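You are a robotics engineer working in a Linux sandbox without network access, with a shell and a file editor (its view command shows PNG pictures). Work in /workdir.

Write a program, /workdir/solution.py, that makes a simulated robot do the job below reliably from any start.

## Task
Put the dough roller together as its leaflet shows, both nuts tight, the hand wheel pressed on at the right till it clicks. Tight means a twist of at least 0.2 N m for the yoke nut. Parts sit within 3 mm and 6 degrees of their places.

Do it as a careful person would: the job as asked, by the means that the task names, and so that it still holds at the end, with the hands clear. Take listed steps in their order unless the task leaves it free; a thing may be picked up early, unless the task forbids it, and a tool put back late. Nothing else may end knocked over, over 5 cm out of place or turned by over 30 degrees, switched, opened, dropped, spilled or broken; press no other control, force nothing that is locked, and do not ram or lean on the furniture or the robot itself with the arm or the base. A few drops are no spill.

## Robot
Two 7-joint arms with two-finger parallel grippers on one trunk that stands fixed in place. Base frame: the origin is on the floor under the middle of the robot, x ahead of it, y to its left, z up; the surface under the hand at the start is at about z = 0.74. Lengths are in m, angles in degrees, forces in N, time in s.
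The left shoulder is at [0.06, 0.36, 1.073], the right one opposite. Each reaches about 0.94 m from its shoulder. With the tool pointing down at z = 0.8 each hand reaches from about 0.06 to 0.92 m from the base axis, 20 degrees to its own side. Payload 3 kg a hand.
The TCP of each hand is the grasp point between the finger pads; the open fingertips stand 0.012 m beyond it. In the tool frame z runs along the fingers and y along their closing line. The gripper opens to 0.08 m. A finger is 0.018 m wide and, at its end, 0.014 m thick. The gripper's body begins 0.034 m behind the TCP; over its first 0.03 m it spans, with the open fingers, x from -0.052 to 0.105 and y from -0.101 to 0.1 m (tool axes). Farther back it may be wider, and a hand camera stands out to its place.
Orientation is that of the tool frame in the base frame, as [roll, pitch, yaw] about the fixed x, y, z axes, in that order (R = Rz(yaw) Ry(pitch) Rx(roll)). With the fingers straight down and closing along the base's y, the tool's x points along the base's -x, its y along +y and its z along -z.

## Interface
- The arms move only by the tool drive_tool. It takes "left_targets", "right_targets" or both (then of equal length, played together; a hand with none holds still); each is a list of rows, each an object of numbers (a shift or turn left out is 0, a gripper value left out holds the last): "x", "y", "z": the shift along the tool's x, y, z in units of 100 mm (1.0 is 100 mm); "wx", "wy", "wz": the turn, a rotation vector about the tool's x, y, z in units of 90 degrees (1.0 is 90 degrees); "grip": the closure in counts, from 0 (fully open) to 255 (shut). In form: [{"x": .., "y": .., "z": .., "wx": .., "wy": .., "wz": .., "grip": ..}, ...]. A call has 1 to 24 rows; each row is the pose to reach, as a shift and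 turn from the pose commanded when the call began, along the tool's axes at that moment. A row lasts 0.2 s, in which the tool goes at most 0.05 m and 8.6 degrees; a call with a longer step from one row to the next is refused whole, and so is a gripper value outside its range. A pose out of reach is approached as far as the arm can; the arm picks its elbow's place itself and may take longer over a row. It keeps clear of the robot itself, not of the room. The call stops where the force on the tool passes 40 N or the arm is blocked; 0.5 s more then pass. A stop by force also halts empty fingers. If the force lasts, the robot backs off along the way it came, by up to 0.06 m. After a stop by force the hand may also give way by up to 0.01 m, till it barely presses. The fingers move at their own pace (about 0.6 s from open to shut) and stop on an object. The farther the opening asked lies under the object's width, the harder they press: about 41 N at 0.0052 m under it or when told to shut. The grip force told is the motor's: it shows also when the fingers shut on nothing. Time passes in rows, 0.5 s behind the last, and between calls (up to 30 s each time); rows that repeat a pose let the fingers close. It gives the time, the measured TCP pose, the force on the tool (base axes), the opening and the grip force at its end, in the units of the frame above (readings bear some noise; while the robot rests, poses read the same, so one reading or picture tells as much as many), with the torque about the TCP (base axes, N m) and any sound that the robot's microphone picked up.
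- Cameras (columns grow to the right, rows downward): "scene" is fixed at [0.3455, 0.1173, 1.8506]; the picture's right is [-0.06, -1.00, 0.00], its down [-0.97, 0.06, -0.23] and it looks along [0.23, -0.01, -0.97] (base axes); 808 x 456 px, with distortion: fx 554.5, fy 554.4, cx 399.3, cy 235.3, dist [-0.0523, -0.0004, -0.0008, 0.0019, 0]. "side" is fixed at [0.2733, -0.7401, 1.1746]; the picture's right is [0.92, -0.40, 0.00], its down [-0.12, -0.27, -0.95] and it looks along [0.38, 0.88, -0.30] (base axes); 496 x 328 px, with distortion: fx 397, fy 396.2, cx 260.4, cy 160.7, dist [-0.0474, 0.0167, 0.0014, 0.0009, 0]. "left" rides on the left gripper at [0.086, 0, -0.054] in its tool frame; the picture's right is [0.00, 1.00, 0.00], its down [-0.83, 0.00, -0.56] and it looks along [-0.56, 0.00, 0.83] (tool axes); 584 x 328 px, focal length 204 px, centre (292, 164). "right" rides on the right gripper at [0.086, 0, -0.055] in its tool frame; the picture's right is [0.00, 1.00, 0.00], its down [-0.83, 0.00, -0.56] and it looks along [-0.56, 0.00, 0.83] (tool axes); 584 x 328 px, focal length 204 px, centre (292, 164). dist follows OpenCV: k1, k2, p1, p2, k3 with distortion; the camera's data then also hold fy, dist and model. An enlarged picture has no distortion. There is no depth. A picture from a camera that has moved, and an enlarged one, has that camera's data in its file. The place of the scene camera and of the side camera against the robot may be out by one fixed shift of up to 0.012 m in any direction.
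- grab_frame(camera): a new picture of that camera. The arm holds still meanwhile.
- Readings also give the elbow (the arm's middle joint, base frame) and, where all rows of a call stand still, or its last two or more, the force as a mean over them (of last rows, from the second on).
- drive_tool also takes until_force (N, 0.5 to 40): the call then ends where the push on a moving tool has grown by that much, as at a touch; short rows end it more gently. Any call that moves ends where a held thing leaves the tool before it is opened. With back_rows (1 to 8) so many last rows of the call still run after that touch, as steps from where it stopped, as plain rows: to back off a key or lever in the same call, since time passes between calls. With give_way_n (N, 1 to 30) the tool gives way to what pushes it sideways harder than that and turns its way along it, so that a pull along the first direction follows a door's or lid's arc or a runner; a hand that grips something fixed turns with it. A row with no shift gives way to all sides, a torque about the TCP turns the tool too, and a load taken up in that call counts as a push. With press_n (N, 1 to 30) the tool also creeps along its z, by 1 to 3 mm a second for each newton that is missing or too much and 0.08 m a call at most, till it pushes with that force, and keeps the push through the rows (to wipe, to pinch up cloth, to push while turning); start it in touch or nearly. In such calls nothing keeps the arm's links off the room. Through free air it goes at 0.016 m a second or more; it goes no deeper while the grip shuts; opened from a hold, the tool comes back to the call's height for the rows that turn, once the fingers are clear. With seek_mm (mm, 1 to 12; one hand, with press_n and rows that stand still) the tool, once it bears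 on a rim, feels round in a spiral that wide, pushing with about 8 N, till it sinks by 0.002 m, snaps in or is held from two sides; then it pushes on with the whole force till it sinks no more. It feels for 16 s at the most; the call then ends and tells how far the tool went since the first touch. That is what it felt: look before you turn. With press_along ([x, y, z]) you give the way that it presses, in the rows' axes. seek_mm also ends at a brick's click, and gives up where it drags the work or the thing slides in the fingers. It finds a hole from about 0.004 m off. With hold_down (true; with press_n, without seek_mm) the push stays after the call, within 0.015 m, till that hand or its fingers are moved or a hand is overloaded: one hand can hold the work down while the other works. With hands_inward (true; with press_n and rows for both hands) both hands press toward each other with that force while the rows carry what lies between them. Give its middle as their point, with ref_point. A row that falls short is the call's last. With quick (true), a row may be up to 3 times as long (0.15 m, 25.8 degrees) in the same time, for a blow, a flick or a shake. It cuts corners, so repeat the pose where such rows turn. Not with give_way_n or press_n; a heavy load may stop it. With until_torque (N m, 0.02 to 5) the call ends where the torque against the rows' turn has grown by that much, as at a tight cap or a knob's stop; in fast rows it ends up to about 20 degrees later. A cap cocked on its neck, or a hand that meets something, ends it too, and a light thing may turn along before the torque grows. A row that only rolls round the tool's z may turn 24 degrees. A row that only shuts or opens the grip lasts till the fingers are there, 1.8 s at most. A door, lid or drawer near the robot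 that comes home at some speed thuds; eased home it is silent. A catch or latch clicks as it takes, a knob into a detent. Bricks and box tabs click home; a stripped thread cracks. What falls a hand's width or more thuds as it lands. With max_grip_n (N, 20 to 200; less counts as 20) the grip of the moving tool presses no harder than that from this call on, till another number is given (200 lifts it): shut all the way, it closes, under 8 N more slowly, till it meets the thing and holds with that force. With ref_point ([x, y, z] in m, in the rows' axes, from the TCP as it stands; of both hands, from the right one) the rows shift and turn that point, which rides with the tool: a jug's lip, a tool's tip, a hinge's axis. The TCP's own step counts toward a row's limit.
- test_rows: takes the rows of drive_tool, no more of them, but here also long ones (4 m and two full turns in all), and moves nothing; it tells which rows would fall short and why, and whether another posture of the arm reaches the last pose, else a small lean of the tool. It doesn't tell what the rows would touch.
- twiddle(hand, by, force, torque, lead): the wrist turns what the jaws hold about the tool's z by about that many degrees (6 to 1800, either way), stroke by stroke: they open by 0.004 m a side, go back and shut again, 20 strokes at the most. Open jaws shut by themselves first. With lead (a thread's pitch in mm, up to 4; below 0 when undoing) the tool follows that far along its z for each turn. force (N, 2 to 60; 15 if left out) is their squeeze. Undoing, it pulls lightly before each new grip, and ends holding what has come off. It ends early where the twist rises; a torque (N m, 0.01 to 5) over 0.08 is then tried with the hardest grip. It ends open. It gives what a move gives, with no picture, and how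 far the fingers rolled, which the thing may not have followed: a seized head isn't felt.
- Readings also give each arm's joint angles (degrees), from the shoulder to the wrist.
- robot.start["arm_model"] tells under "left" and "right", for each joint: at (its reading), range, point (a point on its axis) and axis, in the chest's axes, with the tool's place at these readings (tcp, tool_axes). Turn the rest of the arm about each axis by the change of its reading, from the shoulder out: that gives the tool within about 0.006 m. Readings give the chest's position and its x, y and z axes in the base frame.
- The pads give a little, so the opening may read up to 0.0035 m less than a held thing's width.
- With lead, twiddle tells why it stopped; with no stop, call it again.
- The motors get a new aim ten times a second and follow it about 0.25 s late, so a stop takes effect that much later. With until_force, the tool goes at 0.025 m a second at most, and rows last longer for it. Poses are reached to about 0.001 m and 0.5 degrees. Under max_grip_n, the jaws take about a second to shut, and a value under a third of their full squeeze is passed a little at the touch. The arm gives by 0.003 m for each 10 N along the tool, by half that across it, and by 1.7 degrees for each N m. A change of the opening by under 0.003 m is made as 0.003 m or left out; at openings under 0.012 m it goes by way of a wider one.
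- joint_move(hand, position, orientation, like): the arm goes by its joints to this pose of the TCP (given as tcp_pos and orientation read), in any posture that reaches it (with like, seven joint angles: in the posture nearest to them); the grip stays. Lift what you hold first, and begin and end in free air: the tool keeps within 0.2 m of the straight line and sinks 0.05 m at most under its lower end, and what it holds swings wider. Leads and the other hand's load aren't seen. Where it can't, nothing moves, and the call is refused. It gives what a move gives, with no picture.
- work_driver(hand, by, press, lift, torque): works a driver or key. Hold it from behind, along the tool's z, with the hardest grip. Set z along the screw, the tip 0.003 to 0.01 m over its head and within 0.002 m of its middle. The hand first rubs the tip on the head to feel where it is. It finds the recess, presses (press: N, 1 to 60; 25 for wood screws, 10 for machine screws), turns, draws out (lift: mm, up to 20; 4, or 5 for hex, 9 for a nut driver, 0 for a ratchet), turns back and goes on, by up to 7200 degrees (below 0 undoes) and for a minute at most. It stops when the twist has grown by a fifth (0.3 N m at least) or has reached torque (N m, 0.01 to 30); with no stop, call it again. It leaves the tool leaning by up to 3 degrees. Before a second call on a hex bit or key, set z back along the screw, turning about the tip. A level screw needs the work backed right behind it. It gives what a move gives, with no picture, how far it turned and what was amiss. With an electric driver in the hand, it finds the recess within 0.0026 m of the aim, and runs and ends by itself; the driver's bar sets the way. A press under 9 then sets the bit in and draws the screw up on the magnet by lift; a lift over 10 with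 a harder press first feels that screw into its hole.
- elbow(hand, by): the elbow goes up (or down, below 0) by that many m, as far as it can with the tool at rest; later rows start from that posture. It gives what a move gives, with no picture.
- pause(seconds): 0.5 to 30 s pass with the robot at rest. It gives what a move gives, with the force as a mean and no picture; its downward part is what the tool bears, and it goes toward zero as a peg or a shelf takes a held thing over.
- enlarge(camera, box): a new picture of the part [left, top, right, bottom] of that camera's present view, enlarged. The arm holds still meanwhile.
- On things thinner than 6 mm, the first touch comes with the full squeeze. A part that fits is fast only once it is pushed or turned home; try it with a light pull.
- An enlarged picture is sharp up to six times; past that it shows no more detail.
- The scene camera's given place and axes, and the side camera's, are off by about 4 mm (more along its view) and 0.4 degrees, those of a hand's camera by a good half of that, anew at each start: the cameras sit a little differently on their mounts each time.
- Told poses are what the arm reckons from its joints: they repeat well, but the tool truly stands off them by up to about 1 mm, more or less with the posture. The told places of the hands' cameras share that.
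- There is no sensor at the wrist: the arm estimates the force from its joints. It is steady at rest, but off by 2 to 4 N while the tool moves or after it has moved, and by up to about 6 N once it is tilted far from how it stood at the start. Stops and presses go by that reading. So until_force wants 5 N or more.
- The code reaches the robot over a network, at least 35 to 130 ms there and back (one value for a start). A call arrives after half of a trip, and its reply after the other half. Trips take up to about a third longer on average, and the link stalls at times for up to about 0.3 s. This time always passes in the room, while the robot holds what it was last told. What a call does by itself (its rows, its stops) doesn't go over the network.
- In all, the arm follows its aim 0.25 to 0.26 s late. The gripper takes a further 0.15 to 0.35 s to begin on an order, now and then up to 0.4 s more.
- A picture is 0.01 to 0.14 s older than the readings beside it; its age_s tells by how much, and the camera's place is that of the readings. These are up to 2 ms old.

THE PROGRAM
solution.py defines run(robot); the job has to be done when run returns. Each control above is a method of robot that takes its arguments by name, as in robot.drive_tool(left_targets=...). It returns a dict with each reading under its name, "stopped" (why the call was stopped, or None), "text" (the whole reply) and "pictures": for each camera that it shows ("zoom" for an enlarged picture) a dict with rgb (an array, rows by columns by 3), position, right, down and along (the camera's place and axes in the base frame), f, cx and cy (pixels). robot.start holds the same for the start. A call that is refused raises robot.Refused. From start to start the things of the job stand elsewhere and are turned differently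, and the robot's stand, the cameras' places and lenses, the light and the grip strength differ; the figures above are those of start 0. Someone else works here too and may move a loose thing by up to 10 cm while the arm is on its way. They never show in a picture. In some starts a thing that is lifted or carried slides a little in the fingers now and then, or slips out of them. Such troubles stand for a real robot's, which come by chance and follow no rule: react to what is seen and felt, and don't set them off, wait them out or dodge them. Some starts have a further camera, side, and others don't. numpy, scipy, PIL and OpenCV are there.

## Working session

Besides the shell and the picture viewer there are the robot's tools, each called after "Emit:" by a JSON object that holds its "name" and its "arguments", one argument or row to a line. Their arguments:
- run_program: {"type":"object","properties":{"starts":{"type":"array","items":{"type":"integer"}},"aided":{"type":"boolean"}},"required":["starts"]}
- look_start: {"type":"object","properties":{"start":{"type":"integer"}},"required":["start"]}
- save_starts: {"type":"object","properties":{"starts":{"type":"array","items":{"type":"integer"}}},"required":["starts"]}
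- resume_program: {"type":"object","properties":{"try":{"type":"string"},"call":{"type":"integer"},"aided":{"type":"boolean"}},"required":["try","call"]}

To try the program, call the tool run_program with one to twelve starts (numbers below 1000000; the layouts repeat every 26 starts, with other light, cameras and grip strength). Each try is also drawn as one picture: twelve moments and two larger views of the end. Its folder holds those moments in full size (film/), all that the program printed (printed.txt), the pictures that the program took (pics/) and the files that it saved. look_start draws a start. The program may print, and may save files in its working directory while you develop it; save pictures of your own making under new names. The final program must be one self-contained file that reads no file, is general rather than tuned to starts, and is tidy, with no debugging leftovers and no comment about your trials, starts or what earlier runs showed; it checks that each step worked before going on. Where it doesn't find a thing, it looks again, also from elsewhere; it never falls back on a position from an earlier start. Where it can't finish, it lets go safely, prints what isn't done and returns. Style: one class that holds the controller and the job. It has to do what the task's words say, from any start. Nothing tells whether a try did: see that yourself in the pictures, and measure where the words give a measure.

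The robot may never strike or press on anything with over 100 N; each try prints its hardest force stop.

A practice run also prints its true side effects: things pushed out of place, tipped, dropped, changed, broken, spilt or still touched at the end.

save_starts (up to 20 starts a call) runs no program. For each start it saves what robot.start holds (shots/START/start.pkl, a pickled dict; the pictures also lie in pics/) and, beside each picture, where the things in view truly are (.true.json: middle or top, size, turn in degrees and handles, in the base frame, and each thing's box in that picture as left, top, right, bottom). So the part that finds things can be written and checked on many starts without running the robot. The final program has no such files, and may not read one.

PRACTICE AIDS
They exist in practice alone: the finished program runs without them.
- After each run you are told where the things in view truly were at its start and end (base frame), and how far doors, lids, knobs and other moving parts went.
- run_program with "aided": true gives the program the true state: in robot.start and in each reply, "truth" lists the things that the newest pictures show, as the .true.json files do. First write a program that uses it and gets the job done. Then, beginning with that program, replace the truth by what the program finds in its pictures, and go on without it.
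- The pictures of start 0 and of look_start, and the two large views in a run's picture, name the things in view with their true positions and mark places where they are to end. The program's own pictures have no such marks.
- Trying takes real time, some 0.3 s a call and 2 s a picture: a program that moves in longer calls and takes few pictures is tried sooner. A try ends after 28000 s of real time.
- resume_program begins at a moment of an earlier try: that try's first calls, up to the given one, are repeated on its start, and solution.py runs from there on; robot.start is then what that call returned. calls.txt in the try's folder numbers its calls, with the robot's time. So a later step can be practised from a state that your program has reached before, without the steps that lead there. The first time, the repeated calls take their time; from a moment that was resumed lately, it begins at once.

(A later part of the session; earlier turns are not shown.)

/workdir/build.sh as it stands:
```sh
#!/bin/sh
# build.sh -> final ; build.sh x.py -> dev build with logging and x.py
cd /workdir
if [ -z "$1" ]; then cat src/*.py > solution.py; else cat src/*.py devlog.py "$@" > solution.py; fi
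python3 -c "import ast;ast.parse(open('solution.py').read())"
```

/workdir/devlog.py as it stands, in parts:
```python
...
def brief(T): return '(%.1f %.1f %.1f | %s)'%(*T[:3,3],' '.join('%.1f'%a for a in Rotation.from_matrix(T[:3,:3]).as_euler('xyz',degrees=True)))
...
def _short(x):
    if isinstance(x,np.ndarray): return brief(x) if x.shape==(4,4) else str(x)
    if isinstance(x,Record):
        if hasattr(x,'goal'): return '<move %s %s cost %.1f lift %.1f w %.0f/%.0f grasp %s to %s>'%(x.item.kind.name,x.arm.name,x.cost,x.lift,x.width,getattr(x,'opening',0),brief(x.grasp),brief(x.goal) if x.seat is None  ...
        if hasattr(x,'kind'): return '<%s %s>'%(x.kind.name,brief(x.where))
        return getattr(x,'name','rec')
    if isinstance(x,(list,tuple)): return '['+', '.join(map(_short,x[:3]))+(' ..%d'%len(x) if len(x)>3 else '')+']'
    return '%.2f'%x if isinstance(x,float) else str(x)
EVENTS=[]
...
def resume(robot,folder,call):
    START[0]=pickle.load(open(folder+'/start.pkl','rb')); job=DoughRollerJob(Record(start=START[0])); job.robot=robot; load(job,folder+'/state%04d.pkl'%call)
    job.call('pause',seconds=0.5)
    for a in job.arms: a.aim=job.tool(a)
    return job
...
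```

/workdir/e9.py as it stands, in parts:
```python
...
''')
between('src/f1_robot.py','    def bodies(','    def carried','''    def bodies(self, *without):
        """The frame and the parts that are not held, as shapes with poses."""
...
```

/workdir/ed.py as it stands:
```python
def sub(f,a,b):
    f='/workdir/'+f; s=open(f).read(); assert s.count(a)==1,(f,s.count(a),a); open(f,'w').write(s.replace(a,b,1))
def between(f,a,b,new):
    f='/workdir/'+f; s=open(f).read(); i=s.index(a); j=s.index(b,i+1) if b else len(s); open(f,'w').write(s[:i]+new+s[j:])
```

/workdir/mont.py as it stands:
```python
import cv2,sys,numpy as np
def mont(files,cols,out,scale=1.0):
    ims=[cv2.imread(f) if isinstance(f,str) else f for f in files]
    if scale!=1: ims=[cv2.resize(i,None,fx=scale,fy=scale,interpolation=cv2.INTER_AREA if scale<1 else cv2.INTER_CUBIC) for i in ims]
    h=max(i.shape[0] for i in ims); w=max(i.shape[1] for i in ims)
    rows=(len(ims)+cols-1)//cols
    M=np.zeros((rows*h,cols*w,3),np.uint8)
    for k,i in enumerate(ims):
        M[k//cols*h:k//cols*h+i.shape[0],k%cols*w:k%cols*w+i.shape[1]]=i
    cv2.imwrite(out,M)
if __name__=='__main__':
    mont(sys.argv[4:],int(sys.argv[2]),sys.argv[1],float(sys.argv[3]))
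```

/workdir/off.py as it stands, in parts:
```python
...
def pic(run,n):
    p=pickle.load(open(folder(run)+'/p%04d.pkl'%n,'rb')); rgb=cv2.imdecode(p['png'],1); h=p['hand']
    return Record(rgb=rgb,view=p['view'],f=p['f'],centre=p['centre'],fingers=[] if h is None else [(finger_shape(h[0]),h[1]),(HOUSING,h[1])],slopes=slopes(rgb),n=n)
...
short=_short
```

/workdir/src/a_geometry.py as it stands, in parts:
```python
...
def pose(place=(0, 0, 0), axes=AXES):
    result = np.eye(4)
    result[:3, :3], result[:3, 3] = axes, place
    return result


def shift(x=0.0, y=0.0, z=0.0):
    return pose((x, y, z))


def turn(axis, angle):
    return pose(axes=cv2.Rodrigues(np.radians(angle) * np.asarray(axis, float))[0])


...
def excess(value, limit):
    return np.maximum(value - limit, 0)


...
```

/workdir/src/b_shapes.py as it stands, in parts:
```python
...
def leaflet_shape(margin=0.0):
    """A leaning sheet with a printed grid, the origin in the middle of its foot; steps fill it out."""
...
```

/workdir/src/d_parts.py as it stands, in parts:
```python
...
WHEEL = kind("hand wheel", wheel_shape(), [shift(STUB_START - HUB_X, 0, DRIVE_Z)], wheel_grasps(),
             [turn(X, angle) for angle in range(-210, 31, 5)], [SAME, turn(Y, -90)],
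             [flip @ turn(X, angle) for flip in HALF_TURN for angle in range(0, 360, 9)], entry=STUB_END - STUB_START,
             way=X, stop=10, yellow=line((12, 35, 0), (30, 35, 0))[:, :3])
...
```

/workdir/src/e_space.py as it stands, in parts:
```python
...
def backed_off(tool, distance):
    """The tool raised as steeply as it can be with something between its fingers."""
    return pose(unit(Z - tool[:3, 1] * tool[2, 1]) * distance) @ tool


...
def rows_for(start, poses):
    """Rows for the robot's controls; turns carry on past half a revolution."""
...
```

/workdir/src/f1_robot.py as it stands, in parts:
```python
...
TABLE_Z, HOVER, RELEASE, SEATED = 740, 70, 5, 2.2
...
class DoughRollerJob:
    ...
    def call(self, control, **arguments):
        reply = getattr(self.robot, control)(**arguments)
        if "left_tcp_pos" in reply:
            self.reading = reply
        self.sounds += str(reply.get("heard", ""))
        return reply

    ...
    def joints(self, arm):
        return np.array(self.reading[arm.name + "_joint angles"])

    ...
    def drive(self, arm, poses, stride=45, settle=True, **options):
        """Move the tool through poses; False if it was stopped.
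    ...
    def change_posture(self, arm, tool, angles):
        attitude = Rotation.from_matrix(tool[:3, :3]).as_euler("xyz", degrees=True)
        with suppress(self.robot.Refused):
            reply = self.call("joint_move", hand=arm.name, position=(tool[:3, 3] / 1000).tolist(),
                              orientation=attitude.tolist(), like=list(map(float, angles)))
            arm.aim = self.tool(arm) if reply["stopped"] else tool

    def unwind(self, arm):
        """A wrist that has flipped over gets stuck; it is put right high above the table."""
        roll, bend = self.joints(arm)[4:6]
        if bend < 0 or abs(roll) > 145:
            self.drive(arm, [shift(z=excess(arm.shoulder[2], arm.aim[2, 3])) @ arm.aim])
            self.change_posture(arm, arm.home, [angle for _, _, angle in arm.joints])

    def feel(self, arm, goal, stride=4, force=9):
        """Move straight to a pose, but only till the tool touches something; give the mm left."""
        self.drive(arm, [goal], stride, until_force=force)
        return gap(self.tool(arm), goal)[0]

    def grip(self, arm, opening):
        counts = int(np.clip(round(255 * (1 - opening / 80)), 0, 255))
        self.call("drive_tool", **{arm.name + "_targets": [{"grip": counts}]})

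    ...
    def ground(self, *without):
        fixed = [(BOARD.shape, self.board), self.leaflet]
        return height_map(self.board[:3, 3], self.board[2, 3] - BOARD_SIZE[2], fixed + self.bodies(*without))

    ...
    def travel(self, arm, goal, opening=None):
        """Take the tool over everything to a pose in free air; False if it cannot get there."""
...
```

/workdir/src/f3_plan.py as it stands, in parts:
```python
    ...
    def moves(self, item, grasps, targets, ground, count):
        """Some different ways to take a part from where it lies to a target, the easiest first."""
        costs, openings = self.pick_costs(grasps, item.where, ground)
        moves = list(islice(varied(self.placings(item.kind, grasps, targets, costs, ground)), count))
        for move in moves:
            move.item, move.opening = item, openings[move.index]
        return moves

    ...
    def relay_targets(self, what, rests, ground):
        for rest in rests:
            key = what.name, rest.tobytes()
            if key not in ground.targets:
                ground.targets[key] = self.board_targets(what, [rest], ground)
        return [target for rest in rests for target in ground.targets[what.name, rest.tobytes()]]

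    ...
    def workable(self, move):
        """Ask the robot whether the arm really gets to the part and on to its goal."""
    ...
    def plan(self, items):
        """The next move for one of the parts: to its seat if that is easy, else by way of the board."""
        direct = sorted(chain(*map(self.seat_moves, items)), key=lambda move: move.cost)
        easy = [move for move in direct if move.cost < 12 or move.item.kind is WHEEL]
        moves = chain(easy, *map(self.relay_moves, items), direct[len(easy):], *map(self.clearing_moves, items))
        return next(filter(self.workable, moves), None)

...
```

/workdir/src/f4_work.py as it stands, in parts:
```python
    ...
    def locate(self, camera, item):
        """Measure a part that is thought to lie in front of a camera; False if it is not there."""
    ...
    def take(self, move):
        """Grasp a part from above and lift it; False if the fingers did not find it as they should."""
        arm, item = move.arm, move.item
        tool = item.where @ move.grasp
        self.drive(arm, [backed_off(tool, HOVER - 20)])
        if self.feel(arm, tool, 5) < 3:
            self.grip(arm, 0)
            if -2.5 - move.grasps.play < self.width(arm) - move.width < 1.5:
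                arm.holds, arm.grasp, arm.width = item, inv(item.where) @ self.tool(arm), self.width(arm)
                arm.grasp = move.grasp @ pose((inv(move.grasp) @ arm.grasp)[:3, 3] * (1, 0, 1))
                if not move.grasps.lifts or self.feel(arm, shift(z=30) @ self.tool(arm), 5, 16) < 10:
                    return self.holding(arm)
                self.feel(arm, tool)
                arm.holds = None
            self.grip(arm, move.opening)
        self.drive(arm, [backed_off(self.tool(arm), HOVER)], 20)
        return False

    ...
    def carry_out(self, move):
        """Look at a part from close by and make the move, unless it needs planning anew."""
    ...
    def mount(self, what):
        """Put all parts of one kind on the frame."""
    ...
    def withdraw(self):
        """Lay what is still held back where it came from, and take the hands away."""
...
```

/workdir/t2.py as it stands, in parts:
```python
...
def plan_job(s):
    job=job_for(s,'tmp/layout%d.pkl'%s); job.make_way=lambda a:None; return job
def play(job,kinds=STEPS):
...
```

```bash
cd /workdir && export OMP_NUM_THREADS=1 && python3 - <<'E'
from ed import *
between('src/f1_robot.py','    def unwind(self','    def feel(self','''    def flipped(self, arm):
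        """Whether the wrist has tipped over backward, where it soon gets stuck."""
        roll, bend = self.joints(arm)[4:6]
        return bend < 0 or abs(roll) > 145

    def unwind(self, arm):
        """Put the flipped wrist of an empty hand right, high above the table."""
        if self.flipped(arm) and not arm.holds:
            self.drive(arm, [shift(z=excess(arm.shoulder[2], arm.aim[2, 3])) @ arm.aim])
            self.change_posture(arm, arm.home, [angle for _, _, angle in arm.joints])

''')
sub('src/f4_work.py','''        if self.feel(arm, tool, 5) < 3:
            self.grip(arm, 0)''','''        if self.feel(arm, tool, 5) < 3 and not self.flipped(arm):
            self.grip(arm, 0)''')
E
cat > t32.py <<'E'
from t2 import *
rng=np.random.default_rng(int(sys.argv[1]))
for k in range(int(sys.argv[2])):
    s=int(rng.choice([0,1,2,3,5,7,12])); job=plan_job(s); x,y,yaw=rng.uniform(-60,60),rng.uniform(20,66),rng.uniform(40,140); ly=rng.uniform(180,220)
    job.frame=job.board@shift(x,y)@turn(Z,yaw); job.leaflet=leaflet_shape(8),job.board@shift(rng.uniform(-100,100),ly,-12)
    play(job,[]); w=[p for p in job.parts if p.kind is WHEEL][0]; w.seat=None
    m=job.plan([w]); print(s,'x%.0f y%.0f yaw%.0f leaf%.0f room %.0f'%(x,y,yaw,ly,ly-y-125*np.sin(np.radians(yaw))),short(m)[17:] if m else 'FAIL',flush=True)
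E
(python3 t32.py 1 22 > tmp/a.txt 2>&1 &  python3 t32.py 2 22 > tmp/b.txt 2>&1; wait); cat tmp/a.txt tmp/b.txt | sort -k7 -n | cut -c1-170
```

```text
3 x-41 y65 yaw92 leaf185 room -5 right cost 5.5 lift 0.0 w 11/27 grasp (22.0 39.0 6.9 | -150.0 0.0 -180.0) to S(101.8 0.0 66.7 | 30.0 0.0 0.0)>
3 x-53 y65 yaw85 leaf193 room 3 right cost 3.5 lift 0.0 w 11/27 grasp (22.0 39.0 6.9 | -150.0 0.0 -180.0) to S(101.8 0.0 66.7 | 30.0 0.0 0.0)>
3 x39 y61 yaw106 leaf190 room 9 right cost 1.7 lift 0.0 w 11/27 grasp (22.7 36.3 4.8 | -164.9 -7.7 177.9) to S(101.8 0.0 66.7 | 15.0 0.0 0.0)>
5 x11 y55 yaw81 leaf188 room 9 left cost 0.7 lift 0.0 w 11/27 grasp (22.0 39.0 6.9 | -150.0 0.0 -180.0) to S(101.8 0.0 66.7 | 30.0 0.0 0.0)>
1 x47 y39 yaw99 leaf181 room 18 right cost 2.2 lift 0.0 w 11/27 grasp (22.7 36.3 4.8 | -164.9 -7.7 177.9) to S(101.8 0.0 66.7 | 20.0 0.0 0.0)>
3 x39 y39 yaw95 leaf181 room 18 right cost 1.4 lift 0.0 w 11/27 grasp (22.7 36.3 4.8 | -164.9 -7.7 177.9) to S(101.8 0.0 66.7 | 15.0 0.0 0.0)>
0 x-13 y37 yaw92 leaf180 room 19 right cost 1.0 lift 0.0 w 15/31 grasp (0.0 0.0 40.0 | -180.0 0.0 -90.0) to (568.6 -149.0 791.6 | 0.0 0.0 -30.0)>
3 x58 y64 yaw112 leaf202 room 22 right cost 0.7 lift 0.0 w 11/27 grasp (23.4 36.2 4.6 | -164.4 -15.4 175.8) to S(101.8 0.0 66.7 | 15.0 0.0 0.0)>
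7 x-20 y56 yaw70 leaf198 room 24 right cost 2.2 lift 0.0 w 11/27 grasp (23.1 39.0 6.9 | -149.8 -6.9 176.0) to S(101.8 0.0 66.7 | 30.0 0.0 0.0)>
2 x1 y44 yaw115 leaf186 room 29 right cost 0.2 lift 0.0 w 15/31 grasp (0.0 -28.3 26.8 | -180.0 0.0 -90.0) to (528.2 -188.6 791.6 | 0.0 0.0 30.0)>
0 x-19 y44 yaw62 leaf184 room 30 right cost 4.9 lift 0.0 w 11/27 grasp (23.4 33.8 4.6 | 164.4 -15.4 -175.8) to S(101.8 0.0 66.7 | 30.0 0.0 0.0)>
7 x-7 y61 yaw101 leaf213 room 30 right cost 2.3 lift 0.0 w 11/27 grasp (23.4 36.2 4.6 | -164.4 -15.4 175.8) to S(101.8 0.0 66.7 | 30.0 0.0 0.0)>
0 x30 y46 yaw102 leaf200 room 31 right cost 0.9 lift 0.0 w 15/31 grasp (0.0 -28.3 26.8 | -180.0 0.0 -90.0) to (568.6 -189.0 791.6 | 0.0 0.0 0.0)>
1 x-8 y51 yaw82 leaf205 room 31 right cost 1.5 lift 0.0 w 11/27 grasp (23.4 36.2 4.6 | -164.4 -15.4 175.8) to S(101.8 0.0 66.7 | 30.0 0.0 0.0)>
12 x-7 y34 yaw101 leaf191 room 35 left cost 0.1 lift 0.0 w 11/27 grasp (22.7 36.3 4.8 | -164.9 -7.7 177.9) to S(101.8 0.0 66.7 | 15.0 0.0 0.0)>
2 x-6 y42 yaw102 leaf200 room 35 right cost 0.2 lift 0.0 w 15/31 grasp (0.0 -12.7 37.8 | -180.0 0.0 -90.0) to (528.2 -188.6 791.6 | 0.0 0.0 30.0)>
12 x-38 y48 yaw51 leaf181 room 36 left cost 0.2 lift 0.0 w 11/27 grasp (22.7 36.3 4.8 | -164.9 -7.7 177.9) to S(101.8 0.0 66.7 | 30.0 0.0 0.0)>
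1 x-22 y52 yaw58 leaf196 room 38 right cost 1.4 lift 0.0 w 11/27 grasp (25.3 36.9 7.1 | -163.7 -23.1 173.4) to S(101.8 0.0 66.7 | 30.0 0.0 0.0)>
1 x-15 y39 yaw106 leaf198 room 39 right cost 5.3 lift 0.0 w 11/27 grasp (22.7 36.3 4.8 | -164.9 -7.7 177.9) to S(101.8 0.0 66.7 | 30.0 0.0 0.0)>
3 x17 y39 yaw92 leaf204 room 40 right cost 0.7 lift 0.0 w 11/27 grasp (23.4 36.2 4.6 | -164.4 -15.4 175.8) to S(101.8 0.0 66.7 | 15.0 0.0 0.0)>
3 x43 y60 yaw128 leaf199 room 40 right cost 0.8 lift 0.0 w 11/27 grasp (23.4 36.2 4.6 | -164.4 -15.4 175.8) to S(101.8 0.0 66.7 | 25.0 0.0 0.0)>
1 x34 y21 yaw70 leaf180 room 43 right cost 0.9 lift 0.0 w 11/27 grasp (24.0 36.2 4.4 | -163.7 -23.1 173.4) to S(101.8 0.0 66.7 | 25.0 0.0 0.0)>
3 x17 y57 yaw136 leaf186 room 43 right cost 1.4 lift 0.0 w 11/27 grasp (22.0 36.3 4.8 | 165.0 0.0 -0.0) to S(101.8 0.0 66.7 | -15.0 0.0 0.0)>
0 x-59 y50 yaw112 leaf213 room 48 right cost 0.3 lift 0.0 w 15/31 grasp (0.0 -18.5 35.0 | -180.0 0.0 -90.0) to (508.6 -148.9 791.6 | 0.0 0.0 0.0)>
1 x22 y38 yaw59 leaf194 room 49 right cost 0.9 lift 0.0 w 11/27 grasp (24.0 36.2 4.4 | -163.7 -23.1 173.4) to S(101.8 0.0 66.7 | 25.0 0.0 0.0)>
7 x22 y56 yaw59 leaf212 room 49 right cost 1.6 lift 0.0 w 11/27 grasp (24.0 36.2 4.4 | -163.7 -23.1 173.4) to S(101.8 0.0 66.7 | 30.0 0.0 0.0)>
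3 x14 y62 yaw44 leaf201 room 52 right cost 1.1 lift 0.0 w 11/27 grasp (24.0 35.0 4.6 | 180.0 -24.0 180.0) to S(101.8 0.0 66.7 | 20.0 0.0 0.0)>
7 x-24 y57 yaw49 leaf204 room 52 right cost 1.6 lift 0.0 w 11/27 grasp (24.0 36.2 4.4 | -163.7 -23.1 173.4) to S(101.8 0.0 66.7 | 30.0 0.0 0.0)>
7 x-53 y50 yaw125 leaf204 room 52 right cost 16.3 lift 0.0 w 15/31 grasp (-0.0 33.1 21.3 | -180.0 -20.0 -90.0) to (666.6 184.1 791.6 | 0.0 0.0 90.0)>
5 x-38 y41 yaw107 leaf216 room 56 left cost 0.2 lift 0.0 w 11/27 grasp (22.7 36.3 4.8 | -164.9 -7.7 177.9) to S(101.8 0.0 66.7 | 15.0 0.0 0.0)>
3 x23 y46 yaw44 leaf192 room 59 right cost 0.8 lift 0.0 w 11/27 grasp (23.4 36.2 4.6 | -164.4 -15.4 175.8) to S(101.8 0.0 66.7 | 25.0 0.0 0.0)>
1 x-51 y32 yaw116 leaf208 room 64 FAIL
12 x-35 y58 yaw46 leaf213 room 64 left cost 0.1 lift 0.0 w 11/27 grasp (22.7 36.3 4.8 | -164.9 -7.7 177.9) to S(101.8 0.0 66.7 | 20.0 0.0 0.0)>
0 x18 y40 yaw127 leaf205 room 65 right cost 0.2 lift 0.0 w 15/31 grasp (0.0 -12.7 37.8 | -180.0 0.0 -90.0) to (538.5 -228.9 791.6 | 0.0 0.0 30.0)>
3 x-12 y29 yaw66 leaf210 room 66 right cost 0.7 lift 0.0 w 11/27 grasp (23.4 36.2 4.6 | -164.4 -15.4 175.8) to S(101.8 0.0 66.7 | 15.0 0.0 0.0)>
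7 x-19 y45 yaw60 leaf220 room 67 right cost 0.9 lift 0.0 w 11/27 grasp (24.0 37.3 4.0 | -147.7 -20.6 167.4) to S(101.8 0.0 66.7 | 30.0 0.0 0.0)>
1 x-37 y23 yaw67 leaf206 room 68 right cost 0.9 lift 0.0 w 11/27 grasp (24.0 36.2 4.4 | -163.7 -23.1 173.4) to S(101.8 0.0 66.7 | 25.0 0.0 0.0)>
2 x-29 y39 yaw51 leaf205 room 69 right cost 0.4 lift 0.0 w 11/27 grasp (23.4 35.0 4.8 | 180.0 -16.0 180.0) to S(101.8 0.0 66.7 | 10.0 0.0 0.0)>
1 x55 y23 yaw61 leaf203 room 71 right cost 0.9 lift 0.0 w 11/27 grasp (24.0 36.2 4.4 | -163.7 -23.1 173.4) to S(101.8 0.0 66.7 | 15.0 0.0 0.0)>
5 x33 y35 yaw132 leaf199 room 72 left cost 0.2 lift 0.0 w 11/27 grasp (22.7 36.3 4.8 | -164.9 -7.7 177.9) to S(101.8 0.0 66.7 | 15.0 0.0 0.0)>
5 x24 y41 yaw130 leaf213 room 76 left cost 0.2 lift 0.0 w 11/27 grasp (22.7 36.3 4.8 | -164.9 -7.7 177.9) to S(101.8 0.0 66.7 | 15.0 0.0 0.0)>
3 x54 y27 yaw135 leaf192 room 77 right cost 0.7 lift 0.0 w 11/27 grasp (23.4 36.2 4.6 | -164.4 -15.4 175.8) to S(101.8 0.0 66.7 | 15.0 0.0 0.0)>
12 x-47 y25 yaw60 leaf215 room 82 left cost 0.1 lift 0.0 w 11/27 grasp (22.7 36.3 4.8 | -164.9 -7.7 177.9) to S(101.8 0.0 66.7 | 15.0 0.0 0.0)>
0 x35 y22 yaw138 leaf205 room 98 right cost 0.2 lift 0.0 w 15/31 grasp (0.0 -18.5 35.0 | -180.0 0.0 -90.0) to (538.5 -228.9 791.6 | 0.0 0.0 0.0)>
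```

```bash
cd /workdir && grep -E "^> plan .*hand wheel" runs/031_start28/log.txt runs/031_start26/log.txt | cut -c1-150; grep -h "move hand wheel" runs/0[23]*/log.txt | grep -v " to S" | cut -c1-200 | head; cat > x30.py <<'E'
def run(robot):
    job=resume(robot,'/workdir/runs/031_start28',CALL); w=[p for p in job.parts if p.kind is WHEEL][0]
    g=job.ground(w); moves=job.moves(w,WHEEL.grasps,job.relay_targets(WHEEL,WHEEL.rests[:1],g),g,8)
    for m in moves[:8]: print(_short(m))
    m=next(m for m in moves if m.width==15 and job.workable(m))
    print(job.carry_out(m),brief(w.where))
    job.call('pause',seconds=3); print(job.locate(m.arm,w),brief(w.where))
    job.mount(WHEEL); job.withdraw(); print(EVENTS)
E
```

```text
runs/031_start28/log.txt:> plan #603 t938 [<hand wheel (644.5 -266.7 791.9 | 0.0 0.0 -90.0)>]
runs/031_start26/log.txt:> plan #631 t1046 [<hand wheel (744.7 -265.7 791.2 | 0.0 0.0 -90.3)>]
```

```bash
cd /workdir && sed -i 's/CALL/603/' x30.py && ./build.sh x30.py
```

```text
(no output)
```

Emit:
{"name": "resume_program", "arguments": {
  "try": "031_start28",
  "call": 603
}}

```text
start 28: the program crashed; ended at 1161 s after 119 calls; force stops 0; side effects: none; picture: runs/034_start28/film.png
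truly, at the start (base frame, m): roller frame middle [0.531, 0.069, 0.818], turned -3.0 degrees; drive roller middle [0.665, 0.336, 0.772], turned 0.0 degrees; pressure roller middle [0.595, 0.345, 0.772], turned 0.0 degrees; bronze bearing middle [0.616, 0.196, 0.763], turned 28.0 degrees; blue spacer middle [0.523, 0.403, 0.77], turned -27.0 degrees; roller yoke middle [0.553, -0.271, 0.758], turned 132.0 degrees; dough chute middle [0.413, 0.24, 0.759], turned 85.0 degrees; bronze bearing middle [0.415, 0.439, 0.763], turned 0.0 degrees; blue spacer middle [0.396, 0.013, 0.77], turned -137.0 degrees; roller yoke middle [0.47, -0.262, 0.758], turned -44.0 degrees; dough chute middle [0.389, -0.202, 0.759], turned -92.0 degrees; yoke nut middle [0.518, -0.091, 0.759], turned 103.0 degrees; yoke nut middle [0.493, -0.18, 0.759], turned 111.0 degrees; hand wheel middle [0.646, -0.276, 0.792], turned 180.0 degrees; lid finial middle [0.84, 0.217, 1.386], turned -90.0 degrees; dough roller board middle [0.545, 0.07, 0.755], turned -90.0 degrees
truly, at the end (base frame, m): roller frame middle [0.53, 0.07, 0.818], turned -4.0 degrees; drive roller middle [0.54, 0.069, 0.818], turned 86.0 degrees; pressure roller middle [0.53, 0.07, 0.855], turned -94.0 degrees; bronze bearing middle [0.605, 0.065, 0.808], turned 176.0 degrees; blue spacer middle [0.456, 0.075, 0.837], turned 176.0 degrees; roller yoke middle [0.456, 0.074, 0.869], turned -4.0 degrees; dough chute middle [0.534, 0.118, 0.837], turned 177.0 degrees; bronze bearing middle [0.455, 0.074, 0.808], turned 176.0 degrees; blue spacer middle [0.605, 0.065, 0.837], turned -4.0 degrees; roller yoke middle [0.605, 0.065, 0.869], turned 177.0 degrees; dough chute middle [0.527, 0.021, 0.837], turned 177.0 degrees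; yoke nut middle [0.457, 0.094, 0.882], turned 80.0 degrees; yoke nut middle [0.606, 0.084, 0.882], turned 8.0 degrees; hand wheel middle [0.571, -0.117, 0.792], turned -150.0 degrees; dough roller board middle [0.545, 0.07, 0.755], turned -90.0 degrees; dough roller leaflet middle [0.863, 0.035, 0.873], turned -88.0 degrees
<move hand wheel right cost 0.2 lift 0.0 w 15/31 grasp (0.0 0.0 40.0 | -180.0 0.0 -90.0) to (497.1 -148.7 791.9 | 0.0 0.0 -60.0)>
<move hand wheel right cost 0.2 lift 0.0 w 15/31 grasp (-0.0 28.3 26.8 | -180.0 0.0 -90.0) to (587.1 -149.2 791.9 | 0.0 0.0 30.0)>
<move hand wheel right cost 0.2 lift 0.0 w 15/31 grasp (0.0 -28.3 26.8 | -180.0 0.0 -90.0) to (586.9 -189.2 791.9 | 0.0 0.0 30.0)>
<move hand wheel right cost 0.2 lift 0.0 w 15/31 grasp (-0.0 12.7 37.8 | -180.0 0.0 -90.0) to (496.9 -188.7 791.9 | 0.0 0.0 0.0)>
<move hand wheel right cost 0.2 lift 0.0 w 15/31 grasp (0.0 -28.3 26.8 | -180.0 0.0 -90.0) to (527.1 -148.9 791.9 | 0.0 0.0 30.0)>
<move hand wheel right cost 0.2 lift 0.0 w 15/31 grasp (-0.0 12.7 37.8 | -180.0 0.0 -90.0) to (496.9 -188.7 791.9 | 0.0 0.0 -30.0)>
<move hand wheel right cost 0.2 lift 0.0 w 15/31 grasp (0.0 -12.7 37.8 | -180.0 0.0 -90.0) to (557.1 -149.0 791.9 | 0.0 0.0 0.0)>
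<move hand wheel right cost 0.2 lift 0.0 w 15/31 grasp (-0.0 28.3 26.8 | -180.0 0.0 -90.0) to (646.9 -189.5 791.9 | 0.0 0.0 30.0)>
False (496.8 -148.9 791.9 | 0.0 0.0 -60.1)
False (496.8 -148.9 791.9 | 0.0 0.0 -60.1)
Traceback (most recent call last):
  File "solution.py", line 2060, in run
    job.mount(WHEEL); job.withdraw(); print(EVENTS)
    ~~~~~~~~~^^^^^^^
  File "solution.py", line 1920, in mount
    raise RuntimeError(f"a {what.name} could not be fitted")
RuntimeError: a hand wheel could not be fitted
```

```bash
cd /workdir && grep -v "^ *\. " runs/034_start28/log.txt | cut -c1-170 | head -70
```

```text
> locate #611 t953 right <hand wheel (644.5 -266.7 791.9 | 0.0 0.0 -90.0)>
   fit001 p612 hand wheel 0.57/84 (643.8 -267.1 791.8 | -2.4 0.1 -90.0) d [ 0.36 -0.69 -0.14 -2.38  0.08  0.05] n4
   fit002 p612 hand wheel 0.57/87 (644.1 -267.1 791.8 | -2.9 0.1 -90.0) d [ 0.01  0.25 -0.02 -0.54 -0.03 -0.03] n3
   rec003 p612 hand wheel 0.58/83 (643.0 -267.1 791.4 | -0.1 0.1 -89.9)
> take #612 t953
   feel left 0.7 [0.39 0.49 0.3 ] wrist err [ 0. -6.  1.] [ 8. -5.  0.] bend 38 str 516 Q right [1.1, 29.4, 7.9, 115.6, -5.7, 38.0, 12.4]
   feel left 0.7 [ 0.01 -0.1   0.7 ] wrist err [ 0. -6.  1.] [ 7. -4.  0.] bend 41 str 515 Q right [0.8, 26.0, 8.3, 115.8, -5.0, 41.1, 12.0]
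> set_down #616 t966
   fit004 p620 hand wheel 0.07/37 (497.0 -148.0 836.9 | -0.0 0.8 -60.1) d [ 0.05  0.26  0.07 -0.    0.66 -0.02] n1
   fit005 p620 hand wheel 0.08/38 (497.4 -147.7 837.0 | 0.0 0.8 -60.1) d [ 0.04  0.8   0.17  0.    0.71 -0.02] n36
   ! 621 drive_tool right stopped in row 16 (right hand): the force on the tool changed by as much as was asked; the commanded pose now  
   feel left 1.7 [ 0.21  0.3  -1.71] wrist err [0. 0. 0.] [-0.  0.  0.] bend 24 str 398 Q right [26.1, 15.6, -0.3, 140.2, 0.5, 24.2, -4.5]
 > locate #623 t978 right <hand wheel (496.8 -148.9 791.9 | 0.0 0.0 -60.1)>
    fit006 p624 hand wheel 0.12/11 (499.8 -142.7 791.8 | -0.8 5.1 -60.6) d [-3.91  5.7  -0.14 -0.78  5.12 -0.5 ] n4
    fit007 p624 hand wheel 0.12/14 (500.8 -142.2 791.6 | -2.2 5.2 -61.0) d [ 0.03  1.07 -0.18 -1.4   0.08 -0.32] n3
    rec008 p624 hand wheel 0.31/61 (521.7 -134.2 789.5 | -46.0 -0.1 -60.1)
 < locate FAILED cpu 6.2
< set_down FAILED cpu 7.3
> locate #625 t988 right <hand wheel (496.8 -148.9 791.9 | 0.0 0.0 -60.1)>
   fit009 p626 hand wheel 0.03/-14 (503.0 -139.0 791.9 | -0.3 4.2 -67.3) d [-5.51 10.28 -0.02 -0.03  4.17 -7.14] n4
   fit010 p626 hand wheel 0.02/-12 (503.2 -138.9 791.9 | -0.6 4.3 -67.3) d [-0.06  0.23 -0.02 -0.33  0.14 -0.04] n3
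   rec011 p626 hand wheel 0.03/-16 (496.2 -150.1 791.9 | 9.0 0.0 -57.1)
< locate FAILED cpu 6.3
> plan #626 t988 [<hand wheel (496.8 -148.9 791.9 | 0.0 0.0 -60.1)>]
< plan <move hand wheel left cost 0.2 lift 0.0 w 11/27 grasp (22.7 36.3 4.8 | -164.9 -7.7 177.9) to S(101.8 0.0 66.7 | 15.0 0.0 0.0)> cpu 2.4
> locate #637 t1014 left <hand wheel (496.8 -148.9 791.9 | 0.0 0.0 -60.1)>
   fit012 p638 hand wheel 0.02/-76 (499.0 -135.9 791.9 | -0.3 -1.4 -51.1) d [-10.26   8.36  -0.02  -0.21  -1.4    9.  ] n4
   fit013 p638 hand wheel 0.01/-68 (498.4 -136.0 791.9 | 116.9 1.4 129.7) d [  -0.24   -0.46    0.      1.07 -152.71  -94.46] n3
   rec014 p638 hand wheel 0.04/-42 (514.5 -133.9 791.9 | -108.0 -0.0 -25.0)
< locate FAILED cpu 6.4
> review #638 t1014
 > find_frame #638 t1014
    fit015 p644 frame 0.04/-33 (425.7 73.1 752.5 | -0.2 0.0 -3.1) d [-0.19 -2.68 -0.01 -0.   -0.    0.45] n1
    fit016 p644 frame 0.05/-28 (425.8 72.9 752.5 | 0.2 -0.0 177.0) d [ 0.08  2.78 -0.01  0.    0.    0.54] n1
    fit017 p645 frame 0.71/112 (529.9 69.3 752.5 | -0.2 0.0 -3.7) d [ 0.4  -0.44 -0.    0.    0.   -0.17] n1
    fit018 p645 frame 0.69/108 (529.9 69.4 752.5 | 0.2 -0.0 176.2) d [-0.4   0.32 -0.   -0.   -0.   -0.22] n1
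 > find_parts #645 t1030
  > search #645 t1030
     rec019 p654 hand wheel 0.03/-22 (631.8 -275.2 792.2 | 17.3 19.1 90.0)
     rec020 p655 hand wheel 0.58/130 (565.9 -108.4 791.9 | -72.0 0.0 -60.2)
> plan #655 t1030 [<hand wheel (565.9 -108.4 791.9 | -72.0 0.0 -60.2)>]
< plan <move hand wheel right cost 1.8 lift 0.0 w 15/31 grasp (0.0 -34.0 20.8 | -180.0 40.0 -90.0) to (526.7 -228.9 791.9 | 0.0 0.0 30.0)> cpu 12.8
> locate #662 t1069 right <hand wheel (565.9 -108.4 791.9 | -72.0 0.0 -60.2)>
   fit021 p663 hand wheel 0.05/42 (566.0 -108.6 791.8 | -72.0 0.1 -60.3) d [ 0.26  0.1   0.02 -0.01  0.13  0.07] n4
   fit022 p663 hand wheel 0.40/78 (565.4 -109.1 791.8 | -109.7 -0.1 -60.3) d [  0.09  -0.2   -0.74 -37.7    0.    -0.17] n3
   rec023 p663 hand wheel 0.16/70 (565.7 -108.8 791.8 | -117.0 0.0 -60.3)
> plan #663 t1069 [<hand wheel (565.4 -109.1 791.8 | -109.7 -0.1 -60.3)>]
< plan None cpu 13.4
> review #663 t1069
 > find_frame #663 t1069
    fit024 p668 frame 0.06/-30 (426.5 72.2 752.5 | -0.2 0.0 -2.3) d [ 0.36 -4.58 -0.02 -0.   -0.01  1.45] n1
    fit025 p668 frame 0.00/-30 (420.9 72.4 752.5 | 0.2 -0.0 -179.1) d [ 0.98 -0.13  0.    0.    0.    0.64] n1
    fit026 p669 frame 0.69/111 (529.8 69.4 752.5 | -0.2 0.0 -3.7) d [-0.05  0.09  0.    0.    0.   -0.02] n1
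    fit027 p669 frame 0.65/106 (529.8 69.5 752.5 | 0.2 -0.0 176.2) d [ 0.05 -0.19  0.   -0.   -0.   -0.07] n1
 > locate #669 t1094 scene <hand wheel (565.4 -109.1 791.8 | -109.7 -0.1 -60.3)>
    fit028 p670 hand wheel 0.57/123 (565.9 -108.5 791.8 | -109.7 -0.1 -60.2) d [-0.31 -0.25  0.7   0.   -0.09 -0.03] n4
 > find_parts #670 t1094
  > search #670 t1094
> plan #678 t1094 [<hand wheel (565.4 -109.1 791.8 | -109.7 -0.1 -60.3)>]
< plan None cpu 11.8
> review #678 t1094
 > find_frame #678 t1094
    fit029 p680 frame 0.04/-31 (426.7 72.8 752.5 | -0.2 0.0 -2.0) d [ 0.6  -4.03 -0.01 -0.   -0.01  1.78] n1
    fit030 p680 frame 0.04/-35 (421.7 69.3 752.5 | 0.2 -0.0 -179.4) d [ 0.12  3.06 -0.01  0.    0.    0.34] n1
    fit031 p681 frame 0.69/112 (529.8 69.3 752.5 | -0.2 0.0 -3.7) d [-0.   -0.02 -0.   -0.   -0.    0.01] n1
    fit032 p681 frame 0.66/107 (529.8 69.4 752.5 | 0.2 -0.0 176.2) d [ 0.   -0.08  0.   -0.   -0.   -0.04] n1
 > locate #681 t1094 scene <hand wheel (565.4 -109.1 791.8 | -109.7 -0.1 -60.3)>
    fit033 p682 hand wheel 0.56/123 (565.9 -108.5 791.8 | -109.7 -0.1 -60.3) d [-0.31 -0.25  0.7   0.   -0.08 -0.03] n4
 > find_parts #682 t1094
  > search #682 t1094
```

```bash
cd /workdir && cat sf.py; python3 - <<'E'
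exec(open('off.py').read())
ims=[pic('034_start28',n).rgb[...,::-1] for n in (612,663,638,670)]
ims=[cv2.resize(i,(640,360)) for i in ims]
cv2.imwrite('v/m.png',np.vstack([np.hstack(ims[:2]),np.hstack(ims[2:])]))
E
```

```text
from off import *
# sf.py RUN n n ... : montage of fits (pN = bare picture)
ims=[]
for a in sys.argv[2:]:
    if a[0]=='p': ims.append(pic(sys.argv[1],int(a[1:])).rgb[...,::-1].copy()); continue
    r=fitrec(sys.argv[1],int(a)); ims.append(draw(r.pics[0],[(r.what.shape,r.where)],r.others))
mont(ims,min(len(ims),3 if len(ims)>4 else 2),'v/m.png',1)
```

View /workdir/v/m.png

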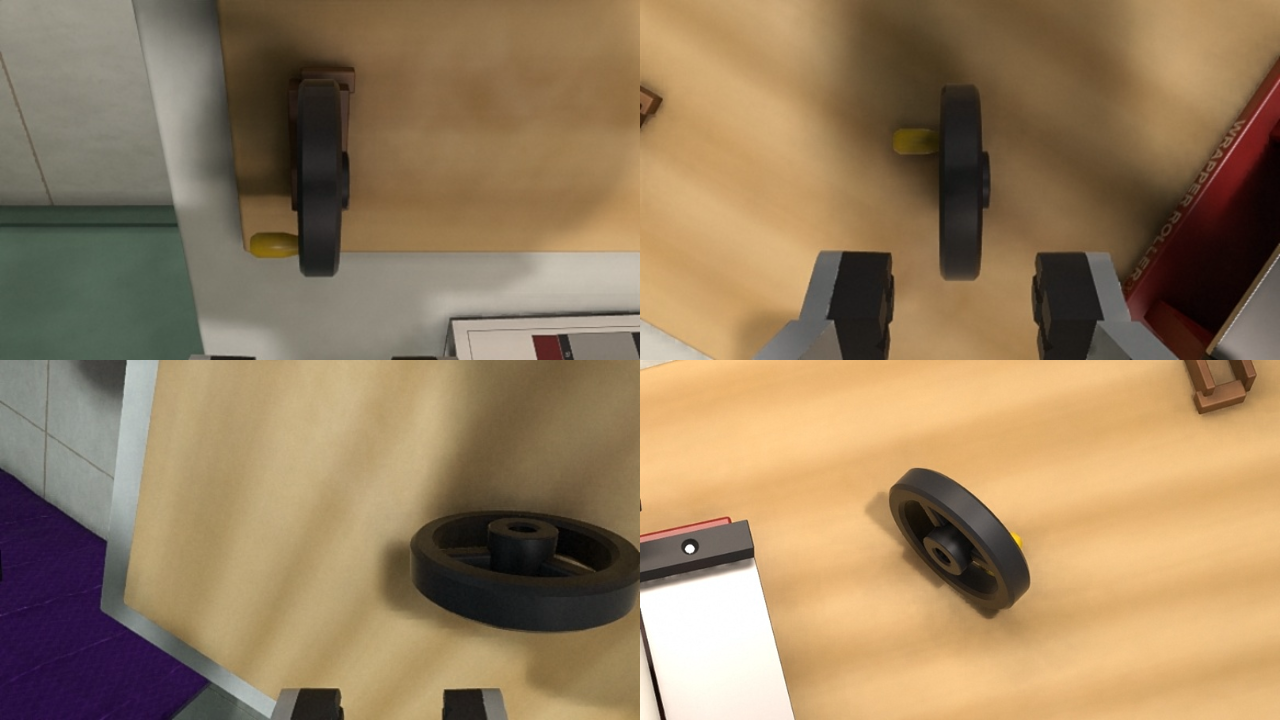

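```bash
cd /workdir && cat > x30.py <<'E'
def run(robot):
    job=resume(robot,'/workdir/runs/031_start28',603); w=[p for p in job.parts if p.kind is WHEEL][0]
    m=job.plan([w]); arm=m.arm; print(_short(m))
    job.travel(arm,backed_off(w.where@m.grasp,HOVER),m.opening); job.locate(arm,w); print(job.take(m))
    H=int(open('/workdir/tmp/H').read()); rng=np.random.default_rng(H)
    T=arm.aim; d=job.board[:3,:3]@np.array([-1,-0.5,0])
    job.drive(arm,[pose(d*40+Z*H)@T])
    rows=rows_for(arm.aim,[pose(d*20*k)@arm.aim for k in range(1,6)]); rows[0]['grip']=200
    job.call('drive_tool',**{arm.name+'_targets':rows}); job.call('pause',seconds=6)
    p=job.call('enlarge',camera='scene',box=[400,100,808,330])['pictures']['zoom']; cv2.imwrite('drop.png',p['rgb'][...,::-1])
E
./build.sh x30.py; echo 10 > tmp/H
```

```text
(no output)
```

Emit:
{"name": "resume_program", "arguments": {
  "try": "031_start28",
  "call": 603
}}

```text
start 28: the program ran to its end; ended at 976 s after 20 calls; force stops 0; side effects: none; picture: runs/035_start28/film.png
truly, at the start (base frame, m): roller frame middle [0.531, 0.069, 0.818], turned -3.0 degrees; drive roller middle [0.665, 0.336, 0.772], turned 0.0 degrees; pressure roller middle [0.595, 0.345, 0.772], turned 0.0 degrees; bronze bearing middle [0.616, 0.196, 0.763], turned 28.0 degrees; blue spacer middle [0.523, 0.403, 0.77], turned -27.0 degrees; roller yoke middle [0.553, -0.271, 0.758], turned 132.0 degrees; dough chute middle [0.413, 0.24, 0.759], turned 85.0 degrees; bronze bearing middle [0.415, 0.439, 0.763], turned 0.0 degrees; blue spacer middle [0.396, 0.013, 0.77], turned -137.0 degrees; roller yoke middle [0.47, -0.262, 0.758], turned -44.0 degrees; dough chute middle [0.389, -0.202, 0.759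], turned -92.0 degrees; yoke nut middle [0.518, -0.091, 0.759], turned 103.0 degrees; yoke nut middle [0.493, -0.18, 0.759], turned 111.0 degrees; hand wheel middle [0.646, -0.276, 0.792], turned 180.0 degrees; lid finial middle [0.84, 0.217, 1.386], turned -90.0 degrees; dough roller board middle [0.545, 0.07, 0.755], turned -90.0 degrees
truly, at the end (base frame, m): roller frame middle [0.53, 0.07, 0.818], turned -4.0 degrees; drive roller middle [0.54, 0.069, 0.818], turned 86.0 degrees; pressure roller middle [0.53, 0.07, 0.855], turned -94.0 degrees; blue spacer middle [0.456, 0.075, 0.837], turned 176.0 degrees; roller yoke middle [0.456, 0.074, 0.869], turned -4.0 degrees; dough chute middle [0.534, 0.118, 0.837], turned 177.0 degrees; bronze bearing middle [0.455, 0.074, 0.808], turned 176.0 degrees; blue spacer middle [0.605, 0.065, 0.837], turned -4.0 degrees; roller yoke middle [0.605, 0.065, 0.869], turned 177.0 degrees; dough chute middle [0.527, 0.021, 0.837], turned 177.0 degrees; yoke nut middle [0.457, 0.094, 0.882], turned 80.0 degrees; yoke nut middle [0.606, 0.084, 0.882], turned 8.0 degrees; hand wheel middle [0.621, -0.146, 0.773], turned -101.0 degrees; dough roller board middle [0.545, 0.07, 0.755], turned -90.0 degrees; dough roller leaflet middle [0.863, 0.035, 0.873], turned -88.0 degrees
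<move hand wheel right cost 0.7 lift 0.0 w 11/27 grasp (23.4 35.0 4.8 | 180.0 -16.0 180.0) to S(101.8 0.0 66.7 | 25.0 0.0 0.0)>
True
```

```bash
cd /workdir && echo 50 > tmp/H
```

```text
(no output)
```

Emit:
{"name": "resume_program", "arguments": {
  "try": "031_start28",
  "call": 603
}}

```text
start 28: the program ran to its end; ended at 977 s after 20 calls; force stops 0; side effects: none; picture: runs/036_start28/film.png
truly, at the start (base frame, m): roller frame middle [0.531, 0.069, 0.818], turned -3.0 degrees; drive roller middle [0.665, 0.336, 0.772], turned 0.0 degrees; pressure roller middle [0.595, 0.345, 0.772], turned 0.0 degrees; bronze bearing middle [0.616, 0.196, 0.763], turned 28.0 degrees; blue spacer middle [0.523, 0.403, 0.77], turned -27.0 degrees; roller yoke middle [0.553, -0.271, 0.758], turned 132.0 degrees; dough chute middle [0.413, 0.24, 0.759], turned 85.0 degrees; bronze bearing middle [0.415, 0.439, 0.763], turned 0.0 degrees; blue spacer middle [0.396, 0.013, 0.77], turned -137.0 degrees; roller yoke middle [0.47, -0.262, 0.758], turned -44.0 degrees; dough chute middle [0.389, -0.202, 0.759], turned -92.0 degrees; yoke nut middle [0.518, -0.091, 0.759], turned 103.0 degrees; yoke nut middle [0.493, -0.18, 0.759], turned 111.0 degrees; hand wheel middle [0.646, -0.276, 0.792], turned 180.0 degrees; lid finial middle [0.84, 0.217, 1.386], turned -90.0 degrees; dough roller board middle [0.545, 0.07, 0.755], turned -90.0 degrees
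truly, at the end (base frame, m): roller frame middle [0.53, 0.07, 0.818], turned -4.0 degrees; drive roller middle [0.54, 0.069, 0.818], turned 86.0 degrees; pressure roller middle [0.53, 0.07, 0.855], turned -94.0 degrees; blue spacer middle [0.456, 0.075, 0.837], turned 176.0 degrees; roller yoke middle [0.456, 0.074, 0.869], turned -4.0 degrees; dough chute middle [0.534, 0.118, 0.837], turned 177.0 degrees; bronze bearing middle [0.455, 0.074, 0.808], turned 176.0 degrees; blue spacer middle [0.605, 0.065, 0.837], turned -4.0 degrees; roller yoke middle [0.605, 0.065, 0.869], turned 177.0 degrees; dough chute middle [0.527, 0.021, 0.837], turned 177.0 degrees; yoke nut middle [0.457, 0.094, 0.882], turned 80.0 degrees; yoke nut middle [0.606, 0.084, 0.882], turned 8.0 degrees; hand wheel middle [0.617, -0.132, 0.773], turned -94.0 degrees; dough roller board middle [0.545, 0.07, 0.755], turned -90.0 degrees; dough roller leaflet middle [0.863, 0.035, 0.873], turned -88.0 degrees
<move hand wheel right cost 0.7 lift 0.0 w 11/27 grasp (23.4 35.0 4.8 | 180.0 -16.0 180.0) to S(101.8 0.0 66.7 | 25.0 0.0 0.0)>
True
```

```bash
cd /workdir && echo 100 > tmp/H
```

```text
(no output)
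```

Emit:
{"name": "resume_program", "arguments": {
  "try": "031_start28",
  "call": 603
}}

```text
start 28: the program ran to its end; ended at 976 s after 20 calls; force stops 0; side effects: none; picture: runs/037_start28/film.png
truly, at the start (base frame, m): roller frame middle [0.531, 0.069, 0.818], turned -3.0 degrees; drive roller middle [0.665, 0.336, 0.772], turned 0.0 degrees; pressure roller middle [0.595, 0.345, 0.772], turned 0.0 degrees; bronze bearing middle [0.616, 0.196, 0.763], turned 28.0 degrees; blue spacer middle [0.523, 0.403, 0.77], turned -27.0 degrees; roller yoke middle [0.553, -0.271, 0.758], turned 132.0 degrees; dough chute middle [0.413, 0.24, 0.759], turned 85.0 degrees; bronze bearing middle [0.415, 0.439, 0.763], turned 0.0 degrees; blue spacer middle [0.396, 0.013, 0.77], turned -137.0 degrees; roller yoke middle [0.47, -0.262, 0.758], turned -44.0 degrees; dough chute middle [0.389, -0.202, 0.759], turned -92.0 degrees; yoke nut middle [0.518, -0.091, 0.759], turned 103.0 degrees; yoke nut middle [0.493, -0.18, 0.759], turned 111.0 degrees; hand wheel middle [0.646, -0.276, 0.792], turned 180.0 degrees; lid finial middle [0.84, 0.217, 1.386], turned -90.0 degrees; dough roller board middle [0.545, 0.07, 0.755], turned -90.0 degrees
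truly, at the end (base frame, m): roller frame middle [0.53, 0.07, 0.818], turned -4.0 degrees; drive roller middle [0.54, 0.069, 0.818], turned 86.0 degrees; pressure roller middle [0.53, 0.07, 0.855], turned -94.0 degrees; blue spacer middle [0.456, 0.075, 0.837], turned 176.0 degrees; roller yoke middle [0.456, 0.074, 0.869], turned -4.0 degrees; dough chute middle [0.534, 0.118, 0.837], turned 177.0 degrees; bronze bearing middle [0.455, 0.074, 0.808], turned 176.0 degrees; blue spacer middle [0.605, 0.065, 0.837], turned -4.0 degrees; roller yoke middle [0.605, 0.065, 0.869], turned 177.0 degrees; dough chute middle [0.527, 0.021, 0.837], turned 177.0 degrees; yoke nut middle [0.457, 0.094, 0.882], turned 80.0 degrees; yoke nut middle [0.606, 0.084, 0.882], turned 8.0 degrees; hand wheel middle [0.636, -0.207, 0.792], turned -179.0 degrees; dough roller board middle [0.545, 0.07, 0.755], turned -90.0 degrees; dough roller leaflet middle [0.863, 0.035, 0.873], turned -88.0 degrees
<move hand wheel right cost 0.7 lift 0.0 w 11/27 grasp (23.4 35.0 4.8 | 180.0 -16.0 180.0) to S(101.8 0.0 66.7 | 25.0 0.0 0.0)>
True
```

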